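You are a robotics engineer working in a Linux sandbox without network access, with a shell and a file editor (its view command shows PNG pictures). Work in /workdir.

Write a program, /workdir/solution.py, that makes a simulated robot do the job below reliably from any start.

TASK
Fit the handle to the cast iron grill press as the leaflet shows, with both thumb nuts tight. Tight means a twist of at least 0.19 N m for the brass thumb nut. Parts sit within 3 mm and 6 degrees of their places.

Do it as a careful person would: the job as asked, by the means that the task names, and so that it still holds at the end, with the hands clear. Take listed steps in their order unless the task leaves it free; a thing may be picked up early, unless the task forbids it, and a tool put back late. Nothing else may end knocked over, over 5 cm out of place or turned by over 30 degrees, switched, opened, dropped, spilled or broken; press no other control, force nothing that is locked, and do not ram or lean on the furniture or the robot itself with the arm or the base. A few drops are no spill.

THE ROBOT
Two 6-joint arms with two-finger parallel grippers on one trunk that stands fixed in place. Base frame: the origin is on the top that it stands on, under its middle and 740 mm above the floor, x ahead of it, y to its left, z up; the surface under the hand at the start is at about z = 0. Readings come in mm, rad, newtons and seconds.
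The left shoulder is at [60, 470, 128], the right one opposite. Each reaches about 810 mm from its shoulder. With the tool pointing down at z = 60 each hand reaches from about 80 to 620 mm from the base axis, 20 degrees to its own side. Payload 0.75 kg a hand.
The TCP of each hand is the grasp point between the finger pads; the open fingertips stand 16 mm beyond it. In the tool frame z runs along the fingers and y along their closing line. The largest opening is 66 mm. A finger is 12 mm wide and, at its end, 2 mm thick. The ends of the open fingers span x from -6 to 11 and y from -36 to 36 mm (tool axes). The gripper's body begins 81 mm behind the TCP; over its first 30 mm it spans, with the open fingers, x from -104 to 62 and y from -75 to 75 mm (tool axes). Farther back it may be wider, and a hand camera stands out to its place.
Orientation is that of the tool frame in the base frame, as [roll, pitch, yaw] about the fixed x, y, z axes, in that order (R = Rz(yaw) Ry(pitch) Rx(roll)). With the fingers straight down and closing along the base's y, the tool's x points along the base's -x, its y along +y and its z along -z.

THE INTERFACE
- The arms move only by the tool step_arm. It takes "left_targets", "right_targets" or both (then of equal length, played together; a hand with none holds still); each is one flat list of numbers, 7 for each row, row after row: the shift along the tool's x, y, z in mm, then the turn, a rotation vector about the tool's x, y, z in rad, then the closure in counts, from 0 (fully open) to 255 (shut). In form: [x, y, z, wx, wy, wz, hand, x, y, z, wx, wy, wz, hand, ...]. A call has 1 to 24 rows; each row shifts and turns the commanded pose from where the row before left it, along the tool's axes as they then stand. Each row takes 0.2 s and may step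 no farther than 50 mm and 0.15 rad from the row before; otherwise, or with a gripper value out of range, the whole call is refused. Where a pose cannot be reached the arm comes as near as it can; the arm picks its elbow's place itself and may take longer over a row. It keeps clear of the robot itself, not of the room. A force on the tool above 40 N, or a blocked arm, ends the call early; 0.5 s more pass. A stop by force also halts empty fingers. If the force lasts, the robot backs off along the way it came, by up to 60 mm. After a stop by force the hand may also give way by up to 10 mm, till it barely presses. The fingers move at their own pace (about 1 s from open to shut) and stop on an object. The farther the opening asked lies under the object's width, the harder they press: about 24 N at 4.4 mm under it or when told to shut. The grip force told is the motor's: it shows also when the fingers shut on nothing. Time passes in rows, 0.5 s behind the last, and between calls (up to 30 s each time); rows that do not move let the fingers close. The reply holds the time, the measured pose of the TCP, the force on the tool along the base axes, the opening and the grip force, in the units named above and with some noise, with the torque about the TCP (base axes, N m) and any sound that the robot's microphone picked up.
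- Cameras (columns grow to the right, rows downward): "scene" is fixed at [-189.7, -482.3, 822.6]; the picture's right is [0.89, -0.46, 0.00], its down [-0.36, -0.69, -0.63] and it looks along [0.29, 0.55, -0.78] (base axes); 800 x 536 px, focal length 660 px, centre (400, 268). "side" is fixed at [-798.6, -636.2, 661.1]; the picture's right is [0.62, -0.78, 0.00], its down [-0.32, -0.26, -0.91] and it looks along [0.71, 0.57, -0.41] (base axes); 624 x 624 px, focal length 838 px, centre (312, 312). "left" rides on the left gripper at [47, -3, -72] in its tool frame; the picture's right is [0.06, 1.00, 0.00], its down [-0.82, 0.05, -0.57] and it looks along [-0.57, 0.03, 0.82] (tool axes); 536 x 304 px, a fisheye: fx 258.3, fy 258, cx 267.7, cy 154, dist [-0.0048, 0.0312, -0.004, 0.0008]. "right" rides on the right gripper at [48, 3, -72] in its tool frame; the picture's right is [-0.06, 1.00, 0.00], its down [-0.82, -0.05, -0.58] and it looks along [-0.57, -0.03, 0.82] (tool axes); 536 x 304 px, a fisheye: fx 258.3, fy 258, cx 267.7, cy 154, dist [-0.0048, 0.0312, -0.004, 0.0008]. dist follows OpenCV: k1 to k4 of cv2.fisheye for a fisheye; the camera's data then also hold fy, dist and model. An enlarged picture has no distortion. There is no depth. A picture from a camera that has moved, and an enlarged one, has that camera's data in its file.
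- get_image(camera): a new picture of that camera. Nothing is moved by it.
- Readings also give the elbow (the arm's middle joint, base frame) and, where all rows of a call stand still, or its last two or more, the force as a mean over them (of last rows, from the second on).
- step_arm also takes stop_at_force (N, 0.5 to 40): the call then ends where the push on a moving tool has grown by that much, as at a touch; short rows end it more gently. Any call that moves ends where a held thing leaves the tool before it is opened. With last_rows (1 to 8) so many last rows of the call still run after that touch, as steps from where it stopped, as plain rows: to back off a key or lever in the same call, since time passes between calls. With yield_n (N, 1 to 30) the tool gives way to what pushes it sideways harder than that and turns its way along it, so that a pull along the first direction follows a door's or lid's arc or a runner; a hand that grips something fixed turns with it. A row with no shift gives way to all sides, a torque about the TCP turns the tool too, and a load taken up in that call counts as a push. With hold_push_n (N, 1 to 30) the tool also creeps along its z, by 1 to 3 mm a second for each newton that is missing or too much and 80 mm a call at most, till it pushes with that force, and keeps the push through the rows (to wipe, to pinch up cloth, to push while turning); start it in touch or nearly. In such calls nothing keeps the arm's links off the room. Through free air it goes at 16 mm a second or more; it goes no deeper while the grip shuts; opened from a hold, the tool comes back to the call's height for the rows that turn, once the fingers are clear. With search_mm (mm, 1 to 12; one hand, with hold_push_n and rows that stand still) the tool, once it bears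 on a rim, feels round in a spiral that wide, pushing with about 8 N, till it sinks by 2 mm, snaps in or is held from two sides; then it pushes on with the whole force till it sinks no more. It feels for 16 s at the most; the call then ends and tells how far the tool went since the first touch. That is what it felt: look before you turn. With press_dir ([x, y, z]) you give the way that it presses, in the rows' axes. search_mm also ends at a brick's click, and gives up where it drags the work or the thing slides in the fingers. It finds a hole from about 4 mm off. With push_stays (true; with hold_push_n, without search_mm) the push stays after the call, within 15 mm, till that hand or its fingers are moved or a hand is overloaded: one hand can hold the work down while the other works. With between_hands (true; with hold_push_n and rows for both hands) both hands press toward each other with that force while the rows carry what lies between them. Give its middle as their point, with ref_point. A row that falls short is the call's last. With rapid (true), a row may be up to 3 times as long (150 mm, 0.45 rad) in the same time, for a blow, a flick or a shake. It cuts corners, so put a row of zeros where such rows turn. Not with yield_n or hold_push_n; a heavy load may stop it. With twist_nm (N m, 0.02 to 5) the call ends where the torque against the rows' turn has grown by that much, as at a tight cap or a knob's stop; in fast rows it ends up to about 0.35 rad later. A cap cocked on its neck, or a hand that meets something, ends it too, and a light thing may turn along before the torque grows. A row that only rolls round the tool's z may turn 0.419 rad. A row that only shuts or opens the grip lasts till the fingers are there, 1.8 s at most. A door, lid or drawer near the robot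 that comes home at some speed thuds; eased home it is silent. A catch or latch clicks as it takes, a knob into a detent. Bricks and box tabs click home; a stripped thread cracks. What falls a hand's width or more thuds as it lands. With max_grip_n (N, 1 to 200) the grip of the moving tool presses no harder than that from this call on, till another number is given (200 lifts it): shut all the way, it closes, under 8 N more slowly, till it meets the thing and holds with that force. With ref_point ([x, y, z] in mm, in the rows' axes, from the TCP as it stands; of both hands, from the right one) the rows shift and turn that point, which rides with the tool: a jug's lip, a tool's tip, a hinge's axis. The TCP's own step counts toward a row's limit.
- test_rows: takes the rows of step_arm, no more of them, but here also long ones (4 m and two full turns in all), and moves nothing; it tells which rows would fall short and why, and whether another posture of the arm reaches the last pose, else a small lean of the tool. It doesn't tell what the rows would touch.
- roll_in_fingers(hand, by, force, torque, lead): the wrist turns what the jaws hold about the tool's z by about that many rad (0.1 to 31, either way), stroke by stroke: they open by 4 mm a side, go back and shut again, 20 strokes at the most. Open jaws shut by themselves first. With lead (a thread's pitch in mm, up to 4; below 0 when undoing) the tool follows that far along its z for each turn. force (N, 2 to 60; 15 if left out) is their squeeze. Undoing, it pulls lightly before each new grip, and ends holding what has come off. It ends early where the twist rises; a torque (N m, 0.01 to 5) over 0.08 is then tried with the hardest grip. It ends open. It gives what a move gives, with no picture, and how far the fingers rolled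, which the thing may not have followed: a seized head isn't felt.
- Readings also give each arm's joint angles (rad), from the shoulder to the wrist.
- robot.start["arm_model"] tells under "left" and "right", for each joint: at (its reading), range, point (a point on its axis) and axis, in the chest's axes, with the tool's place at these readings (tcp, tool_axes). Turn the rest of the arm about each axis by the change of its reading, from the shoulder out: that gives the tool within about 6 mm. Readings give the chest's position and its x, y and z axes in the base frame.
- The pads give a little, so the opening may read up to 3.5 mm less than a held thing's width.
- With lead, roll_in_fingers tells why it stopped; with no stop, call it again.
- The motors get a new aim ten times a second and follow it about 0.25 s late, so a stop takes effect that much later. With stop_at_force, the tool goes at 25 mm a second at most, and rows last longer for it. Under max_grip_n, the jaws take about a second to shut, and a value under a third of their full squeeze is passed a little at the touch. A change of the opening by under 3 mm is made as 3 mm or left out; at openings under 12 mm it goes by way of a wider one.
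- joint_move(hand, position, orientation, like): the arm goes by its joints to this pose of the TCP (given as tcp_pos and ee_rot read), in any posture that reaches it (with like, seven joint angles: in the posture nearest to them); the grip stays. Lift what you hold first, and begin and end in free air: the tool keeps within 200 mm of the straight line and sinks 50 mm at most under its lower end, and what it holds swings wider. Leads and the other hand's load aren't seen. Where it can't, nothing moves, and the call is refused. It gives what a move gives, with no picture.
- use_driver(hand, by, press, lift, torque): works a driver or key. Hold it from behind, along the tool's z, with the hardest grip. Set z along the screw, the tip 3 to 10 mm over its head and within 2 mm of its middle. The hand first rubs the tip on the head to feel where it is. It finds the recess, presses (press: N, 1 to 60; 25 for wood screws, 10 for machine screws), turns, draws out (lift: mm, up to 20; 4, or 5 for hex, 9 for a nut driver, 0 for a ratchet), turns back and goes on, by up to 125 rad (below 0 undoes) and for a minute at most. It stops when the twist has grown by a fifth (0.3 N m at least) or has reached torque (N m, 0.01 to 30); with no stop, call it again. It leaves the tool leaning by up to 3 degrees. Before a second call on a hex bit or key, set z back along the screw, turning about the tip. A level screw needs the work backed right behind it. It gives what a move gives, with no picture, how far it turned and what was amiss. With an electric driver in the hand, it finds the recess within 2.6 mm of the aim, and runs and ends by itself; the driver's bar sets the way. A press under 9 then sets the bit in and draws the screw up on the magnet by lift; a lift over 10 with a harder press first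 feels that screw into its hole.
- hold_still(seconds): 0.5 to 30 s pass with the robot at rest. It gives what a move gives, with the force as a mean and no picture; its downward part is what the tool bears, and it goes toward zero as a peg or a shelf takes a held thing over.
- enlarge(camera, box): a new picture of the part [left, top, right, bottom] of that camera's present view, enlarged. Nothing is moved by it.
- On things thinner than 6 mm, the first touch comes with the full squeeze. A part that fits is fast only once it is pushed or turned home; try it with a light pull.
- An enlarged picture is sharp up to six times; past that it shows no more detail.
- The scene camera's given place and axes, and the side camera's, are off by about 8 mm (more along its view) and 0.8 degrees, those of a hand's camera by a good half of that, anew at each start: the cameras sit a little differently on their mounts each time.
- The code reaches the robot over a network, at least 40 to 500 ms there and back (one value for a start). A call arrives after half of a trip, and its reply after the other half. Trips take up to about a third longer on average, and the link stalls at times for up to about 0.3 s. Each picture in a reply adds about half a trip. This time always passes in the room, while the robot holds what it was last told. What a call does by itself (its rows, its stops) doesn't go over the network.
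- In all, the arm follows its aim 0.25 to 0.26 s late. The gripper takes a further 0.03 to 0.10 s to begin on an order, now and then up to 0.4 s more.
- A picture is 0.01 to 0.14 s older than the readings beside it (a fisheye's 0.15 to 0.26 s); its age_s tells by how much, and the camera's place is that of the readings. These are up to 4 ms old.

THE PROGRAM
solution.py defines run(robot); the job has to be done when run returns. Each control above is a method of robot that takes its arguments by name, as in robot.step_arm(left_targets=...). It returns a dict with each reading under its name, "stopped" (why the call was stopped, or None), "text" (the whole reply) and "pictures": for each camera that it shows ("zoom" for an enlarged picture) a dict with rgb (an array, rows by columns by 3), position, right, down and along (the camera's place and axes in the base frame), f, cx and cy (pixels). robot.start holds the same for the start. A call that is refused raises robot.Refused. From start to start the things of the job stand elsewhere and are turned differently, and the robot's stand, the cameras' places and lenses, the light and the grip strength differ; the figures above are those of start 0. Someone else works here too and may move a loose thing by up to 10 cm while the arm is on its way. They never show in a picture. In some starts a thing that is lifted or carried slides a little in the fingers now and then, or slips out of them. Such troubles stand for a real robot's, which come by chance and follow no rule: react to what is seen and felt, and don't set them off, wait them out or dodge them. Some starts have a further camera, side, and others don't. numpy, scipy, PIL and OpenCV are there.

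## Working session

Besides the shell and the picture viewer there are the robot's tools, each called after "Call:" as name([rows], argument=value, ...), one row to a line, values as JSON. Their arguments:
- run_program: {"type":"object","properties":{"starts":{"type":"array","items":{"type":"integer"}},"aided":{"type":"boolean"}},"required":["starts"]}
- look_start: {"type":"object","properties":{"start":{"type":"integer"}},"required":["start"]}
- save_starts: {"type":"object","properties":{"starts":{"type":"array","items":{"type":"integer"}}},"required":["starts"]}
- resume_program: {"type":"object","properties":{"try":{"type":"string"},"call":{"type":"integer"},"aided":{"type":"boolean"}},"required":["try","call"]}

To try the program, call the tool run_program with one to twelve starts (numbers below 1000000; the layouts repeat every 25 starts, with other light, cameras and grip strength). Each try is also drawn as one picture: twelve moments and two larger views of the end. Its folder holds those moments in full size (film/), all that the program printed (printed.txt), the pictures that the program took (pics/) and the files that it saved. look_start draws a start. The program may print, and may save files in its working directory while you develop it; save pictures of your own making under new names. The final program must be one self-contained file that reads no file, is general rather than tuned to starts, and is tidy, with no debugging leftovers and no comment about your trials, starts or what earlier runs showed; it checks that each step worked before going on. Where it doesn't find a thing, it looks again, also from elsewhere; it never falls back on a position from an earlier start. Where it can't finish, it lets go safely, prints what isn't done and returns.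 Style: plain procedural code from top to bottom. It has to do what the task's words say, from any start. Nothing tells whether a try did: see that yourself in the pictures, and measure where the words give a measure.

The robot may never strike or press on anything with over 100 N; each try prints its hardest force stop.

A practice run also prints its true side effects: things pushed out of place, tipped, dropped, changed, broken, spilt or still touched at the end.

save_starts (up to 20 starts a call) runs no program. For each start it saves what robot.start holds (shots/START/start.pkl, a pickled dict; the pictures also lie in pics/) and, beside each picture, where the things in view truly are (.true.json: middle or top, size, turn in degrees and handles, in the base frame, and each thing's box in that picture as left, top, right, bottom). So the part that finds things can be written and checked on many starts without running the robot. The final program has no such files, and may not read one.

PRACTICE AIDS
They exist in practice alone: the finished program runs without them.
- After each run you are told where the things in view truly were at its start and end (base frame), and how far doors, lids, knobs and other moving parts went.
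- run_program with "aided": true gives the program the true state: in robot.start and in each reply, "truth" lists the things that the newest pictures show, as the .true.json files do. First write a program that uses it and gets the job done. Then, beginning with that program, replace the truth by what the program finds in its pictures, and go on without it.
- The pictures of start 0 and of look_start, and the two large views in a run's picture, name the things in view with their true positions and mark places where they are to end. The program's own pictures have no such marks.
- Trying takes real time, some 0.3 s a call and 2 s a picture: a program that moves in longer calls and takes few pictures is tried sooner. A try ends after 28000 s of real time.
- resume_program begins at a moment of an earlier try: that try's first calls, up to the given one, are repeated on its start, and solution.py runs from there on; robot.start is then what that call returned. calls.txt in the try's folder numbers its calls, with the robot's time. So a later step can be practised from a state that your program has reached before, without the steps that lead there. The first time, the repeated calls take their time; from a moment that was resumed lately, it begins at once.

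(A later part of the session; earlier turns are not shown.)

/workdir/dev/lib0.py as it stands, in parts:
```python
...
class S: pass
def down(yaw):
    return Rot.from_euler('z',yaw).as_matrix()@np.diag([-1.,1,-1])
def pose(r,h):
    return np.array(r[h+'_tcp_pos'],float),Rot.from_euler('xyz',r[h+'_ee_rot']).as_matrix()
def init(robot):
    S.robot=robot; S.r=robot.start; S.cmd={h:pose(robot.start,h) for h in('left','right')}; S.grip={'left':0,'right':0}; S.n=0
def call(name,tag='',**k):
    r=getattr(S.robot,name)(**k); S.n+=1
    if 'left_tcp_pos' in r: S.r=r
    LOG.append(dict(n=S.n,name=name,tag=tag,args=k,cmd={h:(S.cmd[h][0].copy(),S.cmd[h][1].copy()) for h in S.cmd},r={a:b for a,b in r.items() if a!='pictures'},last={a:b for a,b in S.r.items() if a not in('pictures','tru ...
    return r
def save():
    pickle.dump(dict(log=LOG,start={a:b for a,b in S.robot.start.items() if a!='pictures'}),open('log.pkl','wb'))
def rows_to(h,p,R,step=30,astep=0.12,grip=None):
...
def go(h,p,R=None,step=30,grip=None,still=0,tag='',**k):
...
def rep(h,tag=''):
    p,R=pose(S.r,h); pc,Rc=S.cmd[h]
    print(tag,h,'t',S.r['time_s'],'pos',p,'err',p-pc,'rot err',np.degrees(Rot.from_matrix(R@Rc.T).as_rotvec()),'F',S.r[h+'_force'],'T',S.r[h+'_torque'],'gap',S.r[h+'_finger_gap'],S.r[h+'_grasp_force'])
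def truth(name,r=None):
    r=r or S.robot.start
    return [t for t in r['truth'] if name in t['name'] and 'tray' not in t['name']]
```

```bash
cd /workdir; cut -c1-150 runs/004_start0/printed.txt | head -56; ls runs/004_start0 runs/004_start0/pics | grep -v json | tr '\n' ' '
```

```text
/workdir/runs/004_start0 True
 left t 2.4 pos [259.8 297.1 260.9] err [-0.2 -2.9  0.9] rot err [-0.38 -0.    0.21] F [3.8, -3.0, 2.5] T [-0.04, -0.1, 0.06] gap 66.1 0.0
 right t 4.4 pos [ 260.4 -296.5  261.1] err [0.4 3.5 1.1] rot err [ 0.21 -0.23 -0.03] F [2.7, 3.4, 3.2] T [0.04, 0.01, -0.01] gap 66.1 0.1
 left t 7.7 pos [173.7   0.4 204.4] err [ 6.7 26.4  4.4] rot err [ 0.09 -0.17 -0.03] F [-1.2, 10.0, -3.6] T [-0.11, 0.04, -0.1] gap 66.1 0.0
still left t 9.7 pos [173.7   0.  204.7] err [ 6.7 26.   4.7] rot err [ 0.09 -0.29 -0.03] F [-0.5, 9.1, -3.9] T [-0.09, 0.07, -0.07] gap 66.1 0.1
 left t 12.0 pos [174.1  -3.4 143.7] err [ 7.1 22.6  8.7] rot err [-0.49 -0.4  -0.09] F [0.4, -1.3, 2.8] T [0.1, 0.08, -0.04] gap 66.1 0.0
[1 0 0] left t 14.6 pos [174.   -2.4 141.9] err [ 6.  23.6  6.9] rot err [-0.32 -0.4  -0.09] F [-1.1, -1.0, 0.8] T [0.08, 0.08, -0.04] gap 66.1 0.1
[1 0 0] left t 15.7 pos [174.   -2.4 141.7] err [ 5.  23.6  6.7] rot err [-0.32 -0.4  -0.09] F [-0.6, -1.8, 1.4] T [0.11, 0.06, 0.05] gap 66.1 0.0
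[1 0 0] left t 16.9 pos [174.2  -2.2 141.5] err [ 4.2 23.8  6.5] rot err [-0.32 -0.4  -0.09] F [-1.2, 1.4, 0.8] T [0.02, 0.05, 0.08] gap 66.1 0.1
[1 0 0] left t 18.1 pos [175.6  -1.9 141.2] err [ 4.6 24.1  6.2] rot err [-0.21 -0.4   0.03] F [-1.1, 4.4, -1.3] T [0.0, 0.02, 0.06] gap 66.1 0.1
[2 0 0] left t 19.2 pos [178.2  -1.1 140.1] err [ 5.2 24.9  5.1] rot err [-0.03 -0.29  0.09] F [-2.5, 8.6, -2.2] T [-0.1, 0.01, 0.07] gap 66.1 0.0
[2 0 0] left t 20.4 pos [179.7  -0.7 139.1] err [ 4.7 25.3  4.1] rot err [ 0.09 -0.29  0.09] F [-2.9, 8.0, -1.4] T [-0.04, 0.02, 0.08] gap 66.1 0.1
[-1  0  0] left t 21.5 pos [179.8  -0.8 139.2] err [ 5.8 25.2  4.2] rot err [ 0.09 -0.29  0.09] F [-0.7, 5.4, -0.4] T [-0.01, -0.03, 0.05] gap 66.1 0.
[-1  0  0] left t 22.7 pos [179.9  -0.9 139.2] err [ 6.9 25.1  4.2] rot err [ 0.09 -0.29  0.09] F [-0.7, 2.0, 0.1] T [0.04, 0.04, 0.08] gap 66.1 0.0
[-1  0  0] left t 23.9 pos [179.9  -1.  139.2] err [ 7.9 25.   4.2] rot err [ 0.09 -0.29  0.09] F [-0.2, -0.1, 0.5] T [-0.02, 0.02, 0.0] gap 66.1 0.2
[-1  0  0] left t 25.0 pos [180.2  -1.5 139.4] err [ 9.2 24.5  4.4] rot err [-0.09 -0.29  0.09] F [0.9, -5.1, 2.3] T [0.05, 0.03, 0.0] gap 66.1 0.0
[-2  0  0] left t 26.2 pos [180.1  -1.5 139.2] err [11.1 24.5  4.2] rot err [-0.09 -0.29  0.09] F [1.7, -3.9, 2.1] T [0.06, 0.05, -0.06] gap 66.1 0.0
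[-2  0  0] left t 27.4 pos [178.   -1.7 138.8] err [11.  24.3  3.8] rot err [-0.03 -0.29  0.09] F [1.8, -6.3, 1.4] T [0.01, 0.04, -0.07] gap 66.1 0.0
[0 1 0] left t 28.5 pos [177.8  -1.4 137.8] err [10.8 23.6  2.8] rot err [ 0.09 -0.29  0.21] F [2.4, -5.6, 1.9] T [0.07, 0.04, -0.13] gap 66.1 0.0
[0 1 0] left t 29.7 pos [177.4  -0.1 135.8] err [10.4 23.9  0.8] rot err [ 0.44 -0.17  0.09] F [2.3, -7.1, 0.5] T [0.06, 0.03, -0.07] gap 66.1 0.1
[0 1 0] left t 30.9 pos [177.    0.7 134.2] err [10.  23.7 -0.8] rot err [ 0.55 -0.17  0.09] F [3.3, -7.7, 1.1] T [0.09, 0.05, -0.01] gap 66.1 0.1
[0 1 0] left t 32.0 pos [177.    2.1 131.4] err [10.  24.1 -3.6] rot err [ 0.78 -0.11  0.09] F [2.8, -10.2, 0.1] T [0.07, 0.06, -0.06] gap 66.1 0.0
[0 2 0] left t 33.2 pos [176.4   3.4 132.1] err [ 9.4 23.4 -2.9] rot err [ 0.72 -0.23  0.09] F [2.8, -10.9, 1.5] T [0.06, 0.04, 0.0] gap 66.1 0.0
[0 2 0] left t 34.3 pos [175.7   5.1 131.7] err [ 8.7 23.1 -3.3] rot err [ 0.72 -0.23  0.09] F [1.8, -9.7, 1.0] T [0.04, 0.02, -0.03] gap 66.1 0.0
[ 0 -1  0] left t 35.5 pos [175.6   5.4 131.7] err [ 8.6 24.4 -3.3] rot err [ 0.72 -0.23  0.09] F [1.6, -6.0, 0.0] T [-0.09, 0.02, -0.01] gap 66.1 0.1
[ 0 -1  0] left t 36.6 pos [175.6   6.1 131.9] err [ 8.6 26.1 -3.1] rot err [ 0.89 -0.11  0.09] F [0.5, 1.4, -2.2] T [-0.09, 0.02, -0.05] gap 66.1 0.0
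[ 0 -1  0] left t 37.8 pos [175.7   5.3 133.2] err [ 8.7 26.3 -1.8] rot err [ 0.72 -0.23  0.09] F [-0.5, 4.8, -3.4] T [-0.05, 0.0, 0.01] gap 66.1 0.1
[ 0 -1  0] left t 39.0 pos [175.9   4.4 135.7] err [ 8.9 26.4  0.7] rot err [ 0.49 -0.17  0.09] F [-1.1, 5.9, -2.7] T [-0.09, -0.02, -0.09] gap 66.1 0
[ 0 -2  0] left t 40.2 pos [176.2   3.5 137.7] err [ 9.2 27.5  2.7] rot err [ 0.32 -0.29  0.09] F [-1.7, 8.4, -2.5] T [-0.09, -0.04, -0.08] gap 66.1 0
[ 0 -2  0] left t 41.4 pos [176.6   1.4 139.2] err [ 9.6 27.4  4.2] rot err [ 0.09 -0.29  0.09] F [-2.0, 9.1, -2.2] T [-0.05, -0.01, -0.09] gap 66.1 0
[0 0 1] left t 42.5 pos [176.5   0.8 139.8] err [ 9.5 26.8  3.8] rot err [ 0.09 -0.29  0.09] F [-1.5, 8.8, -1.6] T [-0.1, -0.02, -0.09] gap 66.1 0.2
[0 0 1] left t 43.7 pos [176.4   1.  140. ] err [ 9.4 27.   3. ] rot err [ 0.21 -0.29  0.09] F [0.4, 6.1, -1.4] T [-0.11, 0.0, -0.08] gap 66.1 0.1
[0 0 1] left t 44.9 pos [176.3   0.9 140.1] err [ 9.3 26.9  2.1] rot err [ 0.21 -0.29  0.09] F [-0.6, 6.2, -1.0] T [-0.12, 0.02, -0.07] gap 66.1 0.1
[0 0 1] left t 46.0 pos [176.3   0.6 142.7] err [ 9.3 26.6  3.7] rot err [ 0.21 -0.29  0.09] F [-2.5, 9.1, -2.1] T [-0.06, 0.01, -0.07] gap 66.1 0.1
[0 0 2] left t 47.3 pos [176.1   1.2 143. ] err [ 9.1 27.2  2. ] rot err [ 0.38 -0.29  0.09] F [-1.0, 7.2, -2.1] T [-0.06, 0.01, -0.09] gap 66.1 0.0
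[0 0 2] left t 48.4 pos [175.8   1.2 143.7] err [ 8.8 27.2  0.7] rot err [ 0.49 -0.17  0.09] F [-2.0, 6.2, -2.9] T [-0.1, -0.01, -0.01] gap 66.1 0.1
[ 0  0 -1] left t 49.6 pos [175.7   1.1 143.9] err [ 8.7 27.1  1.9] rot err [ 0.38 -0.29  0.09] F [-1.1, 6.4, -2.9] T [-0.1, -0.04, -0.07] gap 66.1 0.
[ 0  0 -1] left t 50.8 pos [175.7   0.9 144. ] err [ 8.7 26.9  3. ] rot err [ 0.38 -0.29  0.09] F [-0.4, 4.1, -1.6] T [0.02, 0.07, -0.06] gap 66.1 0.0
[ 0  0 -1] left t 51.9 pos [176.    0.1 144. ] err [ 9.  26.1  4. ] rot err [ 0.09 -0.29  0.09] F [-1.2, 5.2, -0.1] T [0.1, 0.01, -0.01] gap 66.1 0.0
[ 0  0 -1] left t 53.1 pos [175.9  -0.1 144. ] err [ 8.9 25.9  5. ] rot err [ 0.09 -0.29  0.09] F [-1.3, 4.8, 0.5] T [0.05, 0.03, -0.06] gap 66.1 0.0
[ 0  0 -2] left t 54.3 pos [176.3  -1.5 144.2] err [ 9.3 24.5  7.2] rot err [-0.32 -0.4   0.09] F [0.6, -0.5, 1.5] T [0.07, 0.02, -0.05] gap 66.1 0.0
[ 0  0 -2] left t 55.4 pos [176.5  -1.8 142.8] err [ 9.5 24.2  7.8] rot err [-0.38 -0.52  0.09] F [0.4, -0.7, 1.9] T [0.09, 0.02, -0.07] gap 66.1 0.1
 left t 57.4 pos [176.3  -1.9 140.7] err [ 9.3 24.1  5.7] rot err [-0.29 -0.49  0.09] F [0.9, -1.1, 1.0] T [-0.01, -0.08, -0.11] gap 66.1 0.1
 left t 60.9 pos [175.8  -1.4 140.3] err [ 8.8 24.6  5.3] rot err [-0.21 -0.34  0.65] F [-1.1, 3.2, -0.6] T [-0.07, -0.05, 0.05] gap 66.1 0.1
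 left t 66.7 pos [206.  322.6 204.6] err [ 6.  22.6  4.6] rot err [-0.49 -0.52  0.02] F [2.4, -3.6, 1.4] T [-0.01, -0.1, 0.09] gap 66.1 0.1
grip 60 left t 68.0 pos [205.6 323.1 204.2] err [ 5.6 23.1  4.2] rot err [-0.72 -0.17 -0.09] F [1.1, -3.1, 1.1] T [-0.03, -0.13, 0.07] gap 50.2 0.1
grip 120 left t 70.1 pos [205.3 324.1 204.1] err [ 5.3 24.1  4.1] rot err [-0.61 -0.4  -0.09] F [2.8, -1.9, 2.4] T [0.02, 0.1, 0.01] gap 35.0 0.1
grip 180 left t 72.2 pos [205.1 324.2 203.9] err [ 5.1 24.2  3.9] rot err [-0.78 -0.23 -0.09] F [-0.2, -2.2, 0.0] T [0.03, -0.07, 0.07] gap 19.0 0.0
grip 220 left t 74.2 pos [205.5 324.5 203.9] err [ 5.5 24.5  3.9] rot err [-0.72 -0.4  -0.09] F [4.4, -2.9, 2.6] T [-0.04, 0.09, -0.04] gap 9.9 0.0
grip 255 left t 76.3 pos [205.4 324.9 203.4] err [ 5.4 24.9  3.4] rot err [-0.61 -0.29 -0.09] F [0.6, -0.7, 1.2] T [-0.09, -0.02, -0.05] gap 0.0 18.7
grip 0 left t 79.0 pos [205.2 324.6 203.3] err [ 5.2 24.6  3.3] rot err [-0.84 -0.23 -0.04] F [0.8, -0.2, 1.2] T [0.0, -0.11, 0.02] gap 66.1 0.0
 right t 82.7 pos [167.2 -27.7 198.2] err [ 0.2 -1.7 -1.8] rot err [-0.32 -0.29  0.09] F [-0.8, -8.2, -3.4] T [0.1, 0.06, 0.07] gap 66.1 0.1
still right t 84.7 pos [167.  -27.1 198.8] err [ 0.  -1.1 -1.2] rot err [-0.32 -0.29  0.02] F [-0.9, -8.2, -3.1] T [0.11, -0.01, 0.05] gap 66.1 0.0
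 right t 87.0 pos [167.8 -24.8 139.3] err [0.8 1.2 4.3] rot err [ 0.44 -0.52  0.09] F [-0.1, 1.2, 1.7] T [-0.01, 0.08, 0.04] gap 66.1 0.1
[1 0 0] right t 89.5 pos [167.7 -25.1 138. ] err [-0.3  0.9  3. ] rot err [ 0.44 -0.52  0.09] F [-0.6, 0.2, 2.3] T [-0.06, 0.06, 0.02] gap 66.1 0.0
[1 0 0] right t 90.7 pos [167.7 -25.2 137.8] err [-1.3  0.8  2.8] rot err [ 0.26 -0.46  0.04] F [0.3, -0.7, 1.2] T [0.03, 0.02, 0.0] gap 66.1 0.0
runs/004_start0: calls.txt film film.png log.pkl pics printed.txt solution.py  runs/004_start0/pics: 000_left.png 000_right.png 000_scene.png 000_side.png 006_left.png 008_left.png 009_scene.png 054_left.png 057_left.png 062_left.png 064_left.png 067_left.png 069_left.png 071_left.png 074_left.png 078_right.png 080_right.png 081_scene.png 126_right.png 128_right.png 133_right.png 135_right.png 137_right.png 140_right.png 142_right.png 144_right.png 
```

```bash
cd /workdir; cat > dev/texts.py <<'E'
import pickle,sys
L=pickle.load(open(sys.argv[1]+'/log.pkl','rb'))['log']
std=('time_s','left_','right_','chest')
for e in L:
    t=[l for l in e['r']['text'].split('\n') if not l.startswith(std) and 'joints allow' not in l and l!='taken']
    if t: print(e['n'],e['name'],e['tag'],t,e['r']['stopped'])
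E
python3 dev/texts.py runs/004_start0; python3 - <<'E'
import pickle
L=pickle.load(open('/workdir/runs/004_start0/log.pkl','rb'))['log']
for e in L[:6]: print(e['n'],e['name'],e['last']['left_joint angles'],e['last']['left_tcp_pos'],e['last']['right_tcp_pos'],e['last']['time_s'],len(e['args'].get('left_targets',[]))/7)
from PIL import Image
d='/workdir/runs/004_start0/pics/'
n='006_left 008_left 054_left 078_right 080_right 126_right 064_left 067_left 071_left'.split()
W=Image.new('RGB',(536*3,304*3))
for i,k in enumerate(n): W.paste(Image.open(d+k+'.png'),((i%3)*536,(i//3)*304))
W.save('/tmp/a.png')
E
head -12 runs/004_start0/calls.txt
```

```text
3 step_arm  ["left hand out of reach, approached as far as the arm can: row 12 (row 12: the arm would meet the robot's body; short by 26.0 mm and 0.0 rad)"] None
1 step_arm [0.709, -0.312, 0.0, 1.785, 0.005, 1.662, 0.712] [259.8, 297.1, 260.9] [303.1, -180.0, 236.2] 2.4 8.0
2 step_arm [0.709, -0.314, 0.0, 1.789, 0.007, 1.663, 0.71] [259.0, 297.6, 260.6] [260.4, -296.5, 261.1] 4.4 0.0
3 step_arm [1.335, 0.454, 0.0, 1.007, -0.003, 1.682, 1.333] [173.7, 0.4, 204.4] [259.7, -297.6, 260.4] 7.7 12.0
4 hold_still [1.335, 0.456, 0.0, 1.005, -0.003, 1.682, 1.333] [173.7, 0.0, 204.7] [259.6, -297.8, 260.2] 9.7 0.0
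5 get_image [1.335, 0.456, 0.0, 1.005, -0.003, 1.682, 1.333] [173.7, 0.0, 204.7] [259.6, -297.8, 260.2] 9.7 0.0
6 step_arm [1.337, 0.459, 0.0, 1.204, -0.003, 1.47, 1.333] [174.1, -3.4, 143.7] [259.6, -298.0, 260.1] 12.0 3.0
1 2.4 s step_arm
2 4.4 s step_arm
3 7.7 s step_arm
4 9.7 s hold_still
5 10.1 s get_image
6 12.0 s step_arm
7 12.5 s get_image
8 13.2 s get_image
9 14.6 s step_arm
10 15.7 s step_arm
11 16.9 s step_arm
12 18.1 s step_arm
```

View /tmp/a.png

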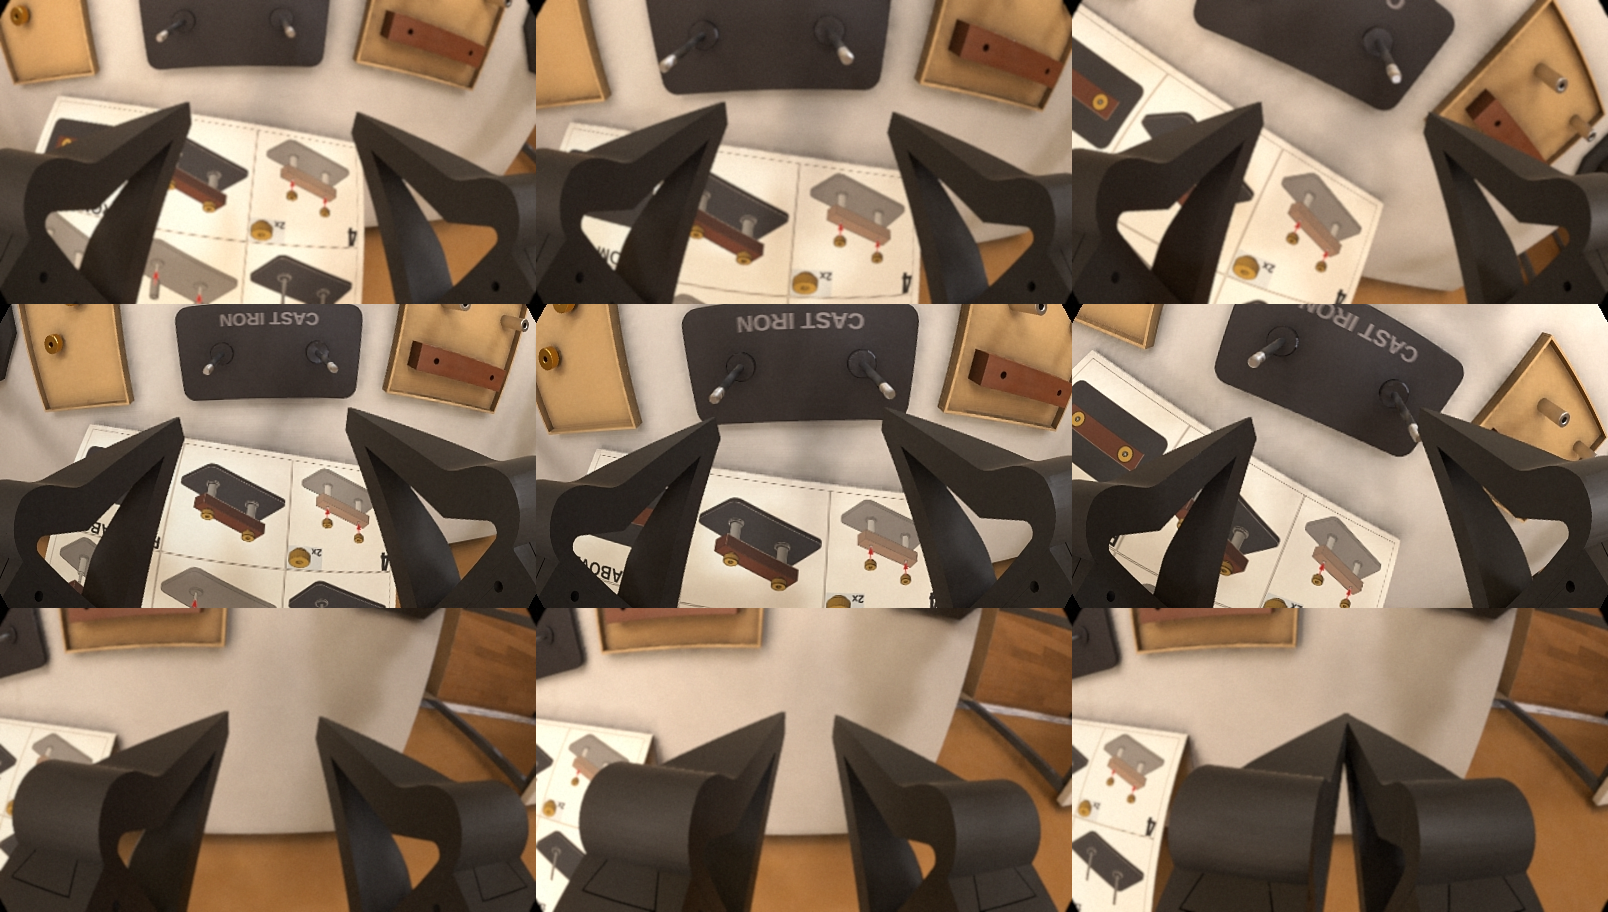

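```bash
cd /workdir; cat > dev/e2.py <<'E'
import re
def run(robot):
    init(robot)
    for h,sg in(('left',1),('right',-1)):
        go(h,[300,sg*470,260],down(0)); rep(h)
    for h,sg in(('left',1),('right',-1)):
        go(h,[200,sg*250,200],down(0)); rep(h)
        keep=S.cmd[h]
        for z in (110,160):
          for x in (110,140,180,260):
            out=[]
            for yaw in (-120,-90,-60,-30,0,30,60,90,120):
                S.cmd[h]=keep
                rows=rows_to(h,np.array([x,sg*160.,z]),down(np.radians(yaw)),step=1000,astep=10)
                S.cmd[h]=(np.array([x,sg*160.,z]),down(np.radians(yaw)))
                rows+=rows_to(h,np.array([x,-sg*160.,z]),down(np.radians(yaw)),step=20)
                r=robot.test_rows(**{h+'_targets':[float(v) for row in rows for v in row]})
                m=re.search(r'row (\d+): ([^;]*)',r['text'])
                if yaw==0 and x==140: print(r['text'][:600])
                out.append('%4d:%s'%(yaw,'  ok ' if not m else '%4d%s'%(sg*(160-20*(int(m.group(1))-1)),'B' if 'body' in m.group(2) else 'R')))
            print(h,z,x,' '.join(out))
        S.cmd[h]=keep
        go(h,[300,sg*470,260],down(0))
    save()
E
cat dev/lib0.py dev/e2.py > solution.py
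```

```text
(no output)
```

Call:
run_program(starts=[0])

```text
start 0: the program ran to its end; ended at 83 s after 150 calls; force stops 0; side effects: none; picture: runs/005_start0/film.png
truly, at the start (base frame, mm): grill press plate middle [167.0, -26.0, 44.0], turned -88.0 degrees; wooden press handle middle [160.0, 204.0, 15.0], turned -93.0 degrees; steel standoff middle [86.0, 273.0, 22.0], turned 25.0 degrees; steel standoff middle [88.0, 170.0, 22.0], turned -93.0 degrees; brass thumb nut middle [131.0, -287.0, 12.0], turned 113.0 degrees; brass thumb nut middle [81.0, -244.0, 12.0], turned -180.0 degrees; grill press leaflet middle [378.0, -78.0, 133.0], turned -100.0 degrees; press nut tray middle [135.0, -265.0, 7.0], turned -90.0 degrees; press handle tray middle [125.0, 206.0, 7.0], turned -93.0 degrees
truly, at the end (base frame, mm): grill press plate middle [167.0, -26.0, 44.0], turned -88.0 degrees; wooden press handle middle [160.0, 204.0, 15.0], turned -93.0 degrees; steel standoff middle [86.0, 273.0, 22.0], turned 25.0 degrees; steel standoff middle [88.0, 170.0, 22.0], turned -93.0 degrees; brass thumb nut middle [131.0, -287.0, 12.0], turned 113.0 degrees; brass thumb nut middle [81.0, -244.0, 12.0], turned -180.0 degrees; press nut tray middle [135.0, -265.0, 7.0], turned -90.0 degrees; press handle tray middle [125.0, 206.0, 7.0], turned -93.0 degrees; grill press leaflet middle [378.0, -78.0, 133.0], turned -100.0 degrees
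ure reaches the last pose from here)
left 110 140 -120: 120B  -90: 120B  -60: 120B  -30: 120B    0: 120B   30: 120B   60: 120B   90: 120B  120: 160R
left 110 180 -120: -40B  -90: -60B  -60: -60B  -30: -60B    0: -60B   30: -60B   60: -60B   90: -60B  120: 160R
left 110 260 -120: -80R  -90: -80R  -60: -80R  -30: -80R    0: -80R   30: -80R   60: -80R   90: -80R  120: 140R
left 160 110 -120: 160B  -90: 160B  -60: 160B  -30: 160B    0: 160B   30: 160B   60: 160B   90: 160B  120: 160B
left hand would fall short: row 3, 4, 5, 6, 7, 8, 9, 10, 11, 12, 13, 14, 15, 16, 17 (row 3: the arm would meet the robot's body; short by 16.0 mm and 0.0 rad; no clear posture reaches the last pose from here)
left 160 140 -120: 120B  -90: 120B  -60: 120B  -30: 120B    0: 120B   30: 120B   60: 120B   90: 120B  120: 160R
left 160 180 -120: -40B  -90: -40B  -60: -60B  -30: -60B    0: -40B   30: -60B   60: -60B   90: -40B  120: 160R
left 160 260 -120: -60R  -90: -60R  -60: -60R  -30: -60R    0: -60R   30: -60R   60: -60R   90: -60R  120: 140R
 right t 47.6 pos [ 199.9 -254.3  200.5] err [-0.1 -4.3  0.5] rot err [-0.21  0.11  0.09] F [-1.5, -4.2, -3.6] T [-0.07, 0.05, 0.09] gap 66.1 0.0
right 110 110 -120:-160B  -90:-160B  -60:-160B  -30:-160B    0:-160B   30:-160B   60:-160B   90:-160B  120:-160B
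right hand would fall short: row 3, 4, 5, 6, 7, 8, 9, 10, 11, 12, 13, 14, 15, 16, 17 (row 3: the arm would meet the robot's body; short by 11.0 mm and 0.0 rad; no clear posture reaches the last pose from here)
right 110 140 -120:-160R  -90:-120B  -60:-120B  -30:-120B    0:-120B   30:-120B   60:-120B   90:-120B  120:-120B
right 110 180 -120:-160R  -90:  60B  -60:  60B  -30:  60B    0:  60B   30:  60B   60:  60B   90:  60B  120:  60B
right 110 260 -120:-140R  -90:  80R  -60:  80R  -30:  80R    0:  80R   30:  80R   60:  80R   90:  80R  120:  80R
right 160 110 -120:-160B  -90:-160B  -60:-160B  -30:-160B    0:-160B   30:-160B   60:-160B   90:-160B  120:-160B
right hand would fall short: row 3, 4, 5, 6, 7, 8, 9, 10, 11, 12, 13, 14, 15, 16, 17 (row 3: the arm would meet the robot's body; short by 12.0 mm and 0.0 rad; no clear posture reaches the last pose from here)
right 160 140 -120:-160R  -90:-120B  -60:-120B  -30:-120B    0:-120B   30:-120B   60:-120B   90:-120B  120:-120B
right 160 180 -120:-160R  -90:  60B  -60:  60B  -30:  60B    0:  60B   30:  60B   60:  60B   90:  60B  120:  40B
right 160 260 -120:-140R  -90:  60R  -60:  60R  -30:  60R    0:  60R   30:  60R   60:  60R   90:  60R  120:  60R
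```

```bash
cd /workdir; grep -v "^left 1\|^right 1" runs/005_start0/printed.txt | cut -c1-330 | head -4; cat > dev/e2.py <<'E'
import re
def run(robot):
    init(robot)
    for h,sg in(('left',1),('right',-1)):
        go(h,[300,sg*470,260],down(0)); rep(h)
    for h,sg in(('left',1),):
        go(h,[230,sg*200,200],down(0)); rep(h)
        keep=S.cmd[h]
        for yaw in (0,-90):
          for z in (20,60,110,160,220):
            out=[]
            for y in (300,250,200,160,120,80,40,0,-40,-80):
                S.cmd[h]=keep
                rows=rows_to(h,np.array([200,sg*y,z]),down(np.radians(yaw)),step=1000,astep=10)
                S.cmd[h]=(np.array([200,sg*y,z]),down(np.radians(yaw)))
                rows+=rows_to(h,np.array([-20,sg*y,z]),down(np.radians(yaw)),step=10)
                r=robot.test_rows(**{h+'_targets':[float(v) for row in rows for v in row]})
                m=re.search(r'row (\d+): ([^;]*); short by ([\d.]+)',r['text'])
                if z==60 and y in(200,40): print(r['text'][-200:])
                out.append('%4d:%s'%(y,'  ok ' if not m else '%4d%s'%((200-10*(int(m.group(1))-1))+float(m.group(3)),'B' if 'body' in m.group(2) else 'R')))
            print(h,yaw,z,' '.join(out))
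    save()
E
cat dev/lib0.py dev/e2.py > solution.py
```

```text
 left t 3.4 pos [300.6 470.3 256.5] err [ 0.6  0.3 -3.5] rot err [-1.01 -0.    0.09] F [5.4, 0.1, 2.6] T [0.02, -0.04, 0.06] gap 66.1 0.0
 right t 6.3 pos [ 300.9 -470.4  258.9] err [ 0.9 -0.4 -1.1] rot err [ 0.66  0.17 -0.21] F [4.1, 0.5, 2.9] T [-0.04, -0.05, -0.05] gap 66.1 0.1
 left t 9.1 pos [196.4 254.1 198.5] err [-3.6  4.1 -1.5] rot err [-0.09  0.   -0.09] F [-1.1, 4.1, -2.4] T [0.01, 0.08, -0.09] gap 66.1 0.0
left hand would fall short: row 3, 4, 5, 6, 7, 8, 9, 10, 11, 12, 13, 14, 15, 16, 17 (row 3: the arm would meet the robot's body; short by 15.0 mm and 0.0 rad; no clear posture reaches the last pose from here)
```

Call:
run_program(starts=[0])

```text
start 0: the program ran to its end; ended at 56 s after 103 calls; force stops 0; side effects: none; picture: runs/006_start0/film.png
truly, at the start (base frame, mm): grill press plate middle [167.0, -26.0, 44.0], turned -88.0 degrees; wooden press handle middle [160.0, 204.0, 15.0], turned -93.0 degrees; steel standoff middle [86.0, 273.0, 22.0], turned 25.0 degrees; steel standoff middle [88.0, 170.0, 22.0], turned -93.0 degrees; brass thumb nut middle [131.0, -287.0, 12.0], turned 113.0 degrees; brass thumb nut middle [81.0, -244.0, 12.0], turned -180.0 degrees; grill press leaflet middle [378.0, -78.0, 133.0], turned -100.0 degrees; press nut tray middle [135.0, -265.0, 7.0], turned -90.0 degrees; press handle tray middle [125.0, 206.0, 7.0], turned -93.0 degrees
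truly, at the end (base frame, mm): grill press plate middle [167.0, -26.0, 44.0], turned -88.0 degrees; wooden press handle middle [160.0, 204.0, 15.0], turned -93.0 degrees; steel standoff middle [86.0, 273.0, 22.0], turned 25.0 degrees; steel standoff middle [88.0, 170.0, 22.0], turned -93.0 degrees; brass thumb nut middle [131.0, -287.0, 12.0], turned 113.0 degrees; brass thumb nut middle [81.0, -244.0, 12.0], turned -180.0 degrees; press handle tray middle [125.0, 206.0, 7.0], turned -93.0 degrees; grill press leaflet middle [378.0, -78.0, 133.0], turned -100.0 degrees; press nut tray middle [135.0, -265.0, 7.0], turned -90.0 degrees
 left t 3.5 pos [300.4 470.4 256.5] err [ 0.4  0.4 -3.5] rot err [-0.89  0.11 -0.03] F [5.5, -0.4, 2.6] T [0.03, -0.04, 0.06] gap 66.1 0.0
 right t 6.5 pos [ 301.  -470.1  258.9] err [ 1.  -0.1 -1.1] rot err [ 0.66  0.11 -0.21] F [4.1, 0.5, 2.9] T [-0.04, -0.06, -0.05] gap 66.1 0.1
 left t 9.4 pos [226.1 204.4 199.2] err [-3.9  4.4 -0.8] rot err [-0.09  0.11 -0.03] F [-1.6, 4.6, -2.2] T [0.02, 0.08, -0.09] gap 66.1 0.0
left 0 20  300: 100B  250: 112B  200: 124B  160: 134B  120: 143B   80: 152B   40: 162B    0: 172B  -40: 180B  -80: 190B
ld fall short: row 9, 10, 11, 12, 13, 14, 15, 16, 17, 18, 19, 20, 21, 22, 23 (row 9: the arm would meet the robot's body; short by 5.0 mm and 0.0 rad; no clear posture reaches the last pose from here)
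ort: row 6, 7, 8, 9, 10, 11, 12, 13, 14, 15, 16, 17, 18, 19, 20, 21, 22, 23 (row 6: the arm would meet the robot's body; short by 12.0 mm and 0.0 rad; no clear posture reaches the last pose from here)
left 0 60  300: 101B  250: 112B  200: 125B  160: 134B  120: 143B   80: 153B   40: 162B    0: 171B  -40: 181B  -80: 190B
left 0 110  300: 101B  250: 114B  200: 125B  160: 134B  120: 144B   80: 153B   40: 162B    0: 172B  -40: 181B  -80: 191B
left 0 160  300: 101B  250: 114B  200: 125B  160: 135B  120: 144B   80: 154B   40: 162B    0: 172B  -40: 181B  -80: 209R
left 0 220  300: 102B  250: 115B  200: 126B  160: 135B  120: 145B   80: 154B   40: 164B    0: 173B  -40: 183B  -80: 237R
left -90 20  300: 101B  250: 113B  200: 124B  160: 133B  120: 142B   80: 151B   40: 162B    0: 171B  -40: 179B  -80: 190B
ld fall short: row 9, 10, 11, 12, 13, 14, 15, 16, 17, 18, 19, 20, 21, 22, 23 (row 9: the arm would meet the robot's body; short by 5.0 mm and 0.0 rad; no clear posture reaches the last pose from here)
ort: row 6, 7, 8, 9, 10, 11, 12, 13, 14, 15, 16, 17, 18, 19, 20, 21, 22, 23 (row 6: the arm would meet the robot's body; short by 12.0 mm and 0.0 rad; no clear posture reaches the last pose from here)
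left -90 60  300: 101B  250: 113B  200: 125B  160: 134B  120: 143B   80: 151B   40: 162B    0: 171B  -40: 181B  -80: 190B
left -90 110  300: 101B  250: 114B  200: 125B  160: 134B  120: 143B   80: 152B   40: 162B    0: 171B  -40: 181B  -80: 190B
left -90 160  300: 102B  250: 114B  200: 125B  160: 134B  120: 144B   80: 152B   40: 163B    0: 172B  -40: 181B  -80: 210R
left -90 220  300: 103B  250: 115B  200: 127B  160: 135B  120: 144B   80: 154B   40: 163B    0: 172B  -40: 182B  -80: 239R
```

```bash
cd /workdir; cat > dev/e2.py <<'E'
import re
def run(robot):
    init(robot)
    for h,sg in(('left',1),('right',-1)):
        go(h,[300,sg*470,260],down(0)); rep(h)
    for h,sg in(('left',1),):
        go(h,[230,sg*200,200],down(0)); rep(h)
        keep=S.cmd[h]
        for q1 in (1.3,1.35,1.4,1.45,1.5,1.537,1.6,1.65,1.7,1.8,1.9,2.0,2.3,-1.3,-1.4,-1.6):
            p=np.array([60+300*np.cos(q1),sg*(470-300*np.sin(q1)),150])
            S.cmd[h]=keep
            rows=rows_to(h,p,down(0),step=1000,astep=10)
            r=robot.test_rows(**{h+'_targets':[float(v) for row in rows for v in row]})
            print(q1,p,r['text'])
        for p in ([75,27,60],[86,273,120],[40,126,120],[118,30,150]):
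            rows=rows_to(h,np.array(p),down(0),step=1000,astep=10)
            r=robot.test_rows(**{h+'_targets':[float(v) for row in rows for v in row]})
            print(p,r['text'])
        for p in ([86,273,150],[40,180,150],[118,30,150]):
            try:
                r=call('joint_move',hand=h,position=p,orientation=[3.1416,0,3.1416]); print(p,r[h+'_tcp_pos'],r[h+'_joint angles'],r['stopped'])
            except robot.Refused as e: print(p,'refused',e)
    save()
E
cat dev/lib0.py dev/e2.py > solution.py
```

```text
(no output)
```

Call:
run_program(starts=[0])

```text
start 0: the program ran to its end; ended at 20 s after 26 calls; force stops 0; side effects: none; picture: runs/007_start0/film.png
truly, at the start (base frame, mm): grill press plate middle [167.0, -26.0, 44.0], turned -88.0 degrees; wooden press handle middle [160.0, 204.0, 15.0], turned -93.0 degrees; steel standoff middle [86.0, 273.0, 22.0], turned 25.0 degrees; steel standoff middle [88.0, 170.0, 22.0], turned -93.0 degrees; brass thumb nut middle [131.0, -287.0, 12.0], turned 113.0 degrees; brass thumb nut middle [81.0, -244.0, 12.0], turned -180.0 degrees; grill press leaflet middle [378.0, -78.0, 133.0], turned -100.0 degrees; press nut tray middle [135.0, -265.0, 7.0], turned -90.0 degrees; press handle tray middle [125.0, 206.0, 7.0], turned -93.0 degrees
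truly, at the end (base frame, mm): grill press plate middle [167.0, -26.0, 44.0], turned -88.0 degrees; wooden press handle middle [160.0, 204.0, 15.0], turned -93.0 degrees; steel standoff middle [86.0, 273.0, 22.0], turned 25.0 degrees; steel standoff middle [88.0, 170.0, 22.0], turned -93.0 degrees; brass thumb nut middle [131.0, -287.0, 12.0], turned 113.0 degrees; brass thumb nut middle [81.0, -244.0, 12.0], turned -180.0 degrees; press handle tray middle [125.0, 206.0, 7.0], turned -93.0 degrees; grill press leaflet middle [378.0, -78.0, 133.0], turned -100.0 degrees; press nut tray middle [135.0, -265.0, 7.0], turned -90.0 degrees
would meet the robot's body; short by 139.0 mm and 0.0 rad; no clear posture reaches the last pose from here)
1.9 [-36.99 186.11 150.  ] left hand would fall short: row 1 (row 1: the arm would meet the robot's body; short by 166.0 mm and 0.0 rad; no clear posture reaches the last pose from here)
2.0 [-64.84 197.21 150.  ] left hand would fall short: row 1 (row 1: the arm would meet the robot's body; short by 194.0 mm and 0.0 rad; no clear posture reaches the last pose from here)
2.3 [-139.88  246.29  150.  ] left hand would fall short: row 1 (row 1: the arm would meet the robot's body; short by 267.0 mm and 0.0 rad; no clear posture reaches the last pose from here)
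-1.3 [140.25 759.07 150.  ] left hand would fall short: row 1 (row 1: the arm would meet the robot's body; short by 92.0 mm and 0.0 rad; no clear posture reaches the last pose from here; it does with the tool turned by [0.0, 0.524, -0.017] rad about the base axes)
-1.4 [110.99 765.63 150.  ] left hand would fall short: row 1 (row 1: the arm would meet the robot's body; short by 134.0 mm and 0.0 rad; no clear posture reaches the last pose from here; it does with the tool turned by [0.0, 0.524, -0.017] rad about the base axes)
-1.6 [ 51.24 769.87 150.  ] left hand would fall short: row 1 (row 1: the arm would meet the robot's body; short by 204.0 mm and 0.0 rad; no clear posture reaches the last pose from here)
[75, 27, 60] left hand would fall short: row 1 (row 1: the arm would meet the robot's body; short by 125.0 mm and 0.0 rad; no clear posture reaches the last pose from here; it does with the tool turned by [0.0, 0.524, -0.017] rad about the base axes)
[86, 273, 120] left hand would fall short: row 1 (row 1: the arm would meet the robot's body; short by 31.0 mm and 0.0 rad; no clear posture reaches the last pose from here; it does with the tool turned by [-0.192, 0.192, 0.0] rad about the base axes)
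[40, 126, 120] left hand would fall short: row 1 (row 1: the arm would meet the robot's body; short by 108.0 mm and 0.0 rad; no clear posture reaches the last pose from here)
[118, 30, 150] left hand would fall short: row 1 (row 1: the arm would meet the robot's body; short by 66.0 mm and 0.0 rad; no clear posture reaches the last pose from here; it does with the tool turned by [0.0, 0.262, 0.0] rad about the base axes)
[86, 273, 150] refused it found no way there; nothing moved
[40, 180, 150] refused it found no way there; nothing moved
[118, 30, 150] refused it found no way there; nothing moved
```

```bash
cd /workdir; cut -c1-260 runs/007_start0/printed.txt | sed 's/left hand would fall short: row 1 (row 1: the arm//' | head -14; python3 - <<'E'
import pickle,numpy as np
for s in (0,1,4,15,21):
    st=pickle.load(open(f'/workdir/shots/{s}/start.pkl','rb'))
    print(s,st['left_joint angles'],st['right_joint angles'],st['arm_model']['left']['point'][0],st['arm_model']['right']['point'][0],st['chest position'])
E
```

```text
 left t 3.4 pos [300.7 470.  256.5] err [ 0.7  0.  -3.5] rot err [-0.89 -0.17  0.09] F [5.5, 0.0, 2.5] T [0.02, -0.06, 0.06] gap 66.1 0.0
 right t 6.4 pos [ 300.5 -470.8  258.9] err [ 0.5 -0.8 -1.1] rot err [ 0.72 -0.   -0.21] F [3.9, 0.7, 3.2] T [-0.05, -0.05, -0.06] gap 66.1 0.1
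 left t 9.3 pos [226.5 204.5 198.8] err [-3.5  4.5 -1.2] rot err [ 0.03 -0.11  0.03] F [-3.0, 4.5, -3.0] T [0.05, 0.07, -0.09] gap 66.1 0.0
1.3 [140.25 180.93 150.  ] every row is in reach
1.35 [125.7  177.28 150.  ]  would meet the robot's body; short by 5.0 mm and 0.0 rad; no clear posture reaches the last pose from here; it does with the tool turned by [-0.262, 0.0, 0.0] rad about the base axes
1.4 [110.99 174.37 150.  ]  would meet the robot's body; short by 21.0 mm and 0.0 rad; no clear posture reaches the last pose from here; it does with the tool turned by [-0.192, 0.192, 0.0] rad about the base ax
1.45 [ 96.15 172.19 150.  ]  would meet the robot's body; short by 37.0 mm and 0.0 rad; no clear posture reaches the last pose from here; it does with the tool turned by [-0.192, 0.192, 0.0] rad about the base a
1.5 [ 81.22 170.75 150.  ]  would meet the robot's body; short by 52.0 mm and 0.0 rad; no clear posture reaches the last pose from here; it does with the tool turned by [0.0, 0.262, 0.0] rad about the base axes)
1.537 [ 70.14 170.17 150.  ]  would meet the robot's body; short by 63.0 mm and 0.0 rad; no clear posture reaches the last pose from here; it does with the tool turned by [-0.367, 0.367, -0.017] rad about the ba
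1.6 [ 51.24 170.13 150.  ]  would meet the robot's body; short by 81.0 mm and 0.0 rad; no clear posture reaches the last pose from here; it does with the tool turned by [-0.367, 0.367, -0.017] rad about the base
1.65 [ 36.26 170.94 150.  ]  would meet the robot's body; short by 96.0 mm and 0.0 rad; no clear posture reaches the last pose from here; it does with the tool turned by [0.0, 0.524, -0.017] rad about the base a
1.7 [ 21.35 172.5  150.  ]  would meet the robot's body; short by 110.0 mm and 0.0 rad; no clear posture reaches the last pose from here)
1.8 [ -8.16 177.85 150.  ]  would meet the robot's body; short by 139.0 mm and 0.0 rad; no clear posture reaches the last pose from here)
1.9 [-36.99 186.11 150.  ]  would meet the robot's body; short by 166.0 mm and 0.0 rad; no clear posture reaches the last pose from here)
0 [0.929, 0.421, 0.0, 0.96, 0.002, 1.784, 0.922] [0.873, 0.08, 0.0, 1.445, 0.002, 1.637, 0.864] [60.0, 470.0, -48.0] [60.0, -470.0, -48.0] [0.1, 0.0, 128.1]
1 [1.079, 0.538, 0.0, 0.614, 0.002, 2.014, 1.072] [0.672, -0.03, 0.0, 1.574, 0.0, 1.616, 0.668] [60.0, 470.0, -48.0] [60.0, -470.0, -48.0] [0.2, 0.0, 127.9]
4 [0.899, 0.253, 0.0, 1.215, 0.0, 1.696, 0.892] [0.888, 0.183, 0.0, 1.309, 0.002, 1.669, 0.881] [60.0, 470.0, -48.0] [60.0, -470.0, -48.0] [-0.0, 0.2, 128.0]
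15 [0.005, -0.065, 0.0, 1.56, -0.002, 1.665, 0.003] [0.408, -0.038, 0.0, 1.508, -0.002, 1.691, 0.405] [60.0, 470.0, -48.0] [60.0, -470.0, -48.0] [-0.0, -0.1, 128.2]
21 [0.901, 0.271, 0.0, 1.183, 0.0, 1.709, 0.895] [0.869, 0.061, 0.0, 1.464, 0.0, 1.634, 0.864] [60.0, 470.0, -48.0] [60.0, -470.0, -48.0] [-0.1, -0.1, 128.0]
```

View /workdir/runs/004_start0/pics/009_scene.png

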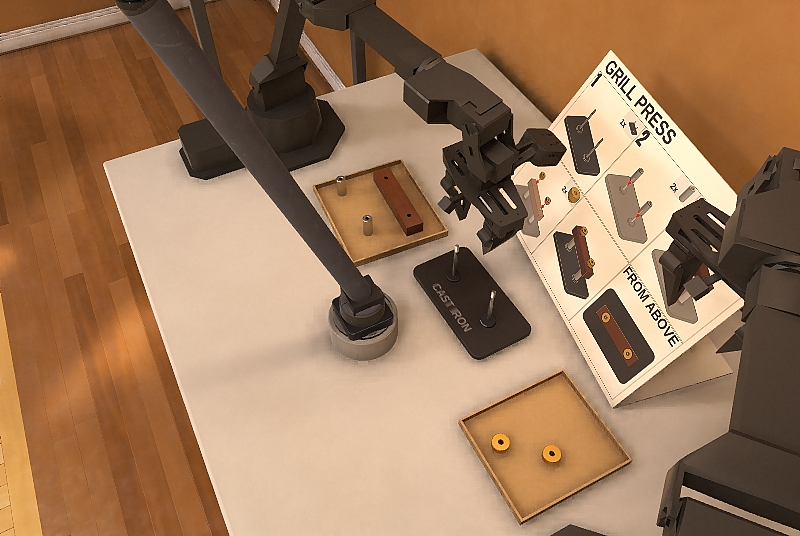

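```bash
cd /workdir; cat > dev/kin.py <<'E'
def fk(model,q):
    """Tool pose and the joints' axes and points (base frame) for joint angles q."""
    R=np.eye(3); t=np.array([0,0,128.]); axes=[]; pts=[]
    for i in (0,1,3,4,5,6):
        a=np.array(model['axis'][i]); a=a/np.linalg.norm(a); c=np.array(model['point'][i])
        axes.append(R@a); pts.append(R@c+t)
        Ri=Rot.from_rotvec(a*(q[len(axes)-1]-model['at'][i])).as_matrix()
        t=t+R@(c-Ri@c); R=R@Ri
    u,_,vt=np.linalg.svd(np.array(model['tool_axes']).T)
    return R@np.array(model['tcp'])+t,R@u@vt,np.array(axes),np.array(pts)
def jac(p,axes,pts):
    return np.vstack([np.cross(axes,p-pts).T,axes.T])
def ik(model,p,R,q):
    q=np.array(q,float)
    for _ in range(40):
        pf,Rf,ax,pt=fk(model,q)
        e=np.r_[p-pf,300*Rot.from_matrix(R@Rf.T).as_rotvec()]
        if np.abs(e).max()<1e-3: break
        J=jac(pf,ax,pt); J[3:]*=300
        d=np.linalg.solve(J.T@J+25*np.eye(6),J.T@e)
        q+=d*min(1,0.3/np.abs(d).max())
    return q,np.abs(e).max()
def joints(r,h):
    return np.array(r[h+'_joint angles'])[[0,1,3,4,5,6]]
E
cat > dev/e3.py <<'E'
def lean(yaw,tilt,toward):
    a=np.array([-np.sin(toward),np.cos(toward),0])
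    return Rot.from_rotvec(a*tilt).as_matrix()@down(yaw)
def run(robot):
    init(robot); rng=np.random.default_rng(int(abs(robot.start['left_tcp_pos'][0])*10))
    pl=np.array(truth('plate')[0]['centre'])
    for h,sg in(('left',1),('right',-1)):
        go(h,[280,sg*420,260],down(0)); rep(h)
    for h,sg in(('left',1),('right',-1)):
        M=robot.start['arm_model'][h]
        go(h,[pl[0]-10,sg*100,200],down(0)); n=0
        while n<36:
            yaw=rng.uniform(-1.6,1.6) if n%3 else rng.uniform(-.3,.3)
            R=lean(yaw,rng.uniform(0,0.5)*(n%2),rng.uniform(-1.6,1.6)*1+sg*0.8)
            d=rng.uniform(110,200)
            p=pl*[1,1,0]+rng.normal(0,25,3)*[1,1,0]+R@np.array([35,0,-d])
            if p[2]<125 or p[0]>pl[0]+20: continue
            q,e=ik(M,p,R,joints(S.r,h))
            if e>0.1 or q[0]>1.31 or q[2]<0.45 or abs(q[5])>2.9 or q[4]>2.1: continue
            n+=1
            r=go(h,p,R,still=1); rep(h)
            if 'out of reach' in r['text']: print(r['text'][-200:]); S.cmd[h]=pose(r,h)
            call('get_image',camera=h)
            if n%9==0: call('enlarge',camera=h,box=[148,0,388,240])
        go(h,[pl[0]-10,sg*100,200],down(0))
        go(h,[280,sg*420,260],down(0))
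    save()
E
cat dev/lib0.py dev/kin.py dev/e3.py > solution.py
```

```text
(no output)
```

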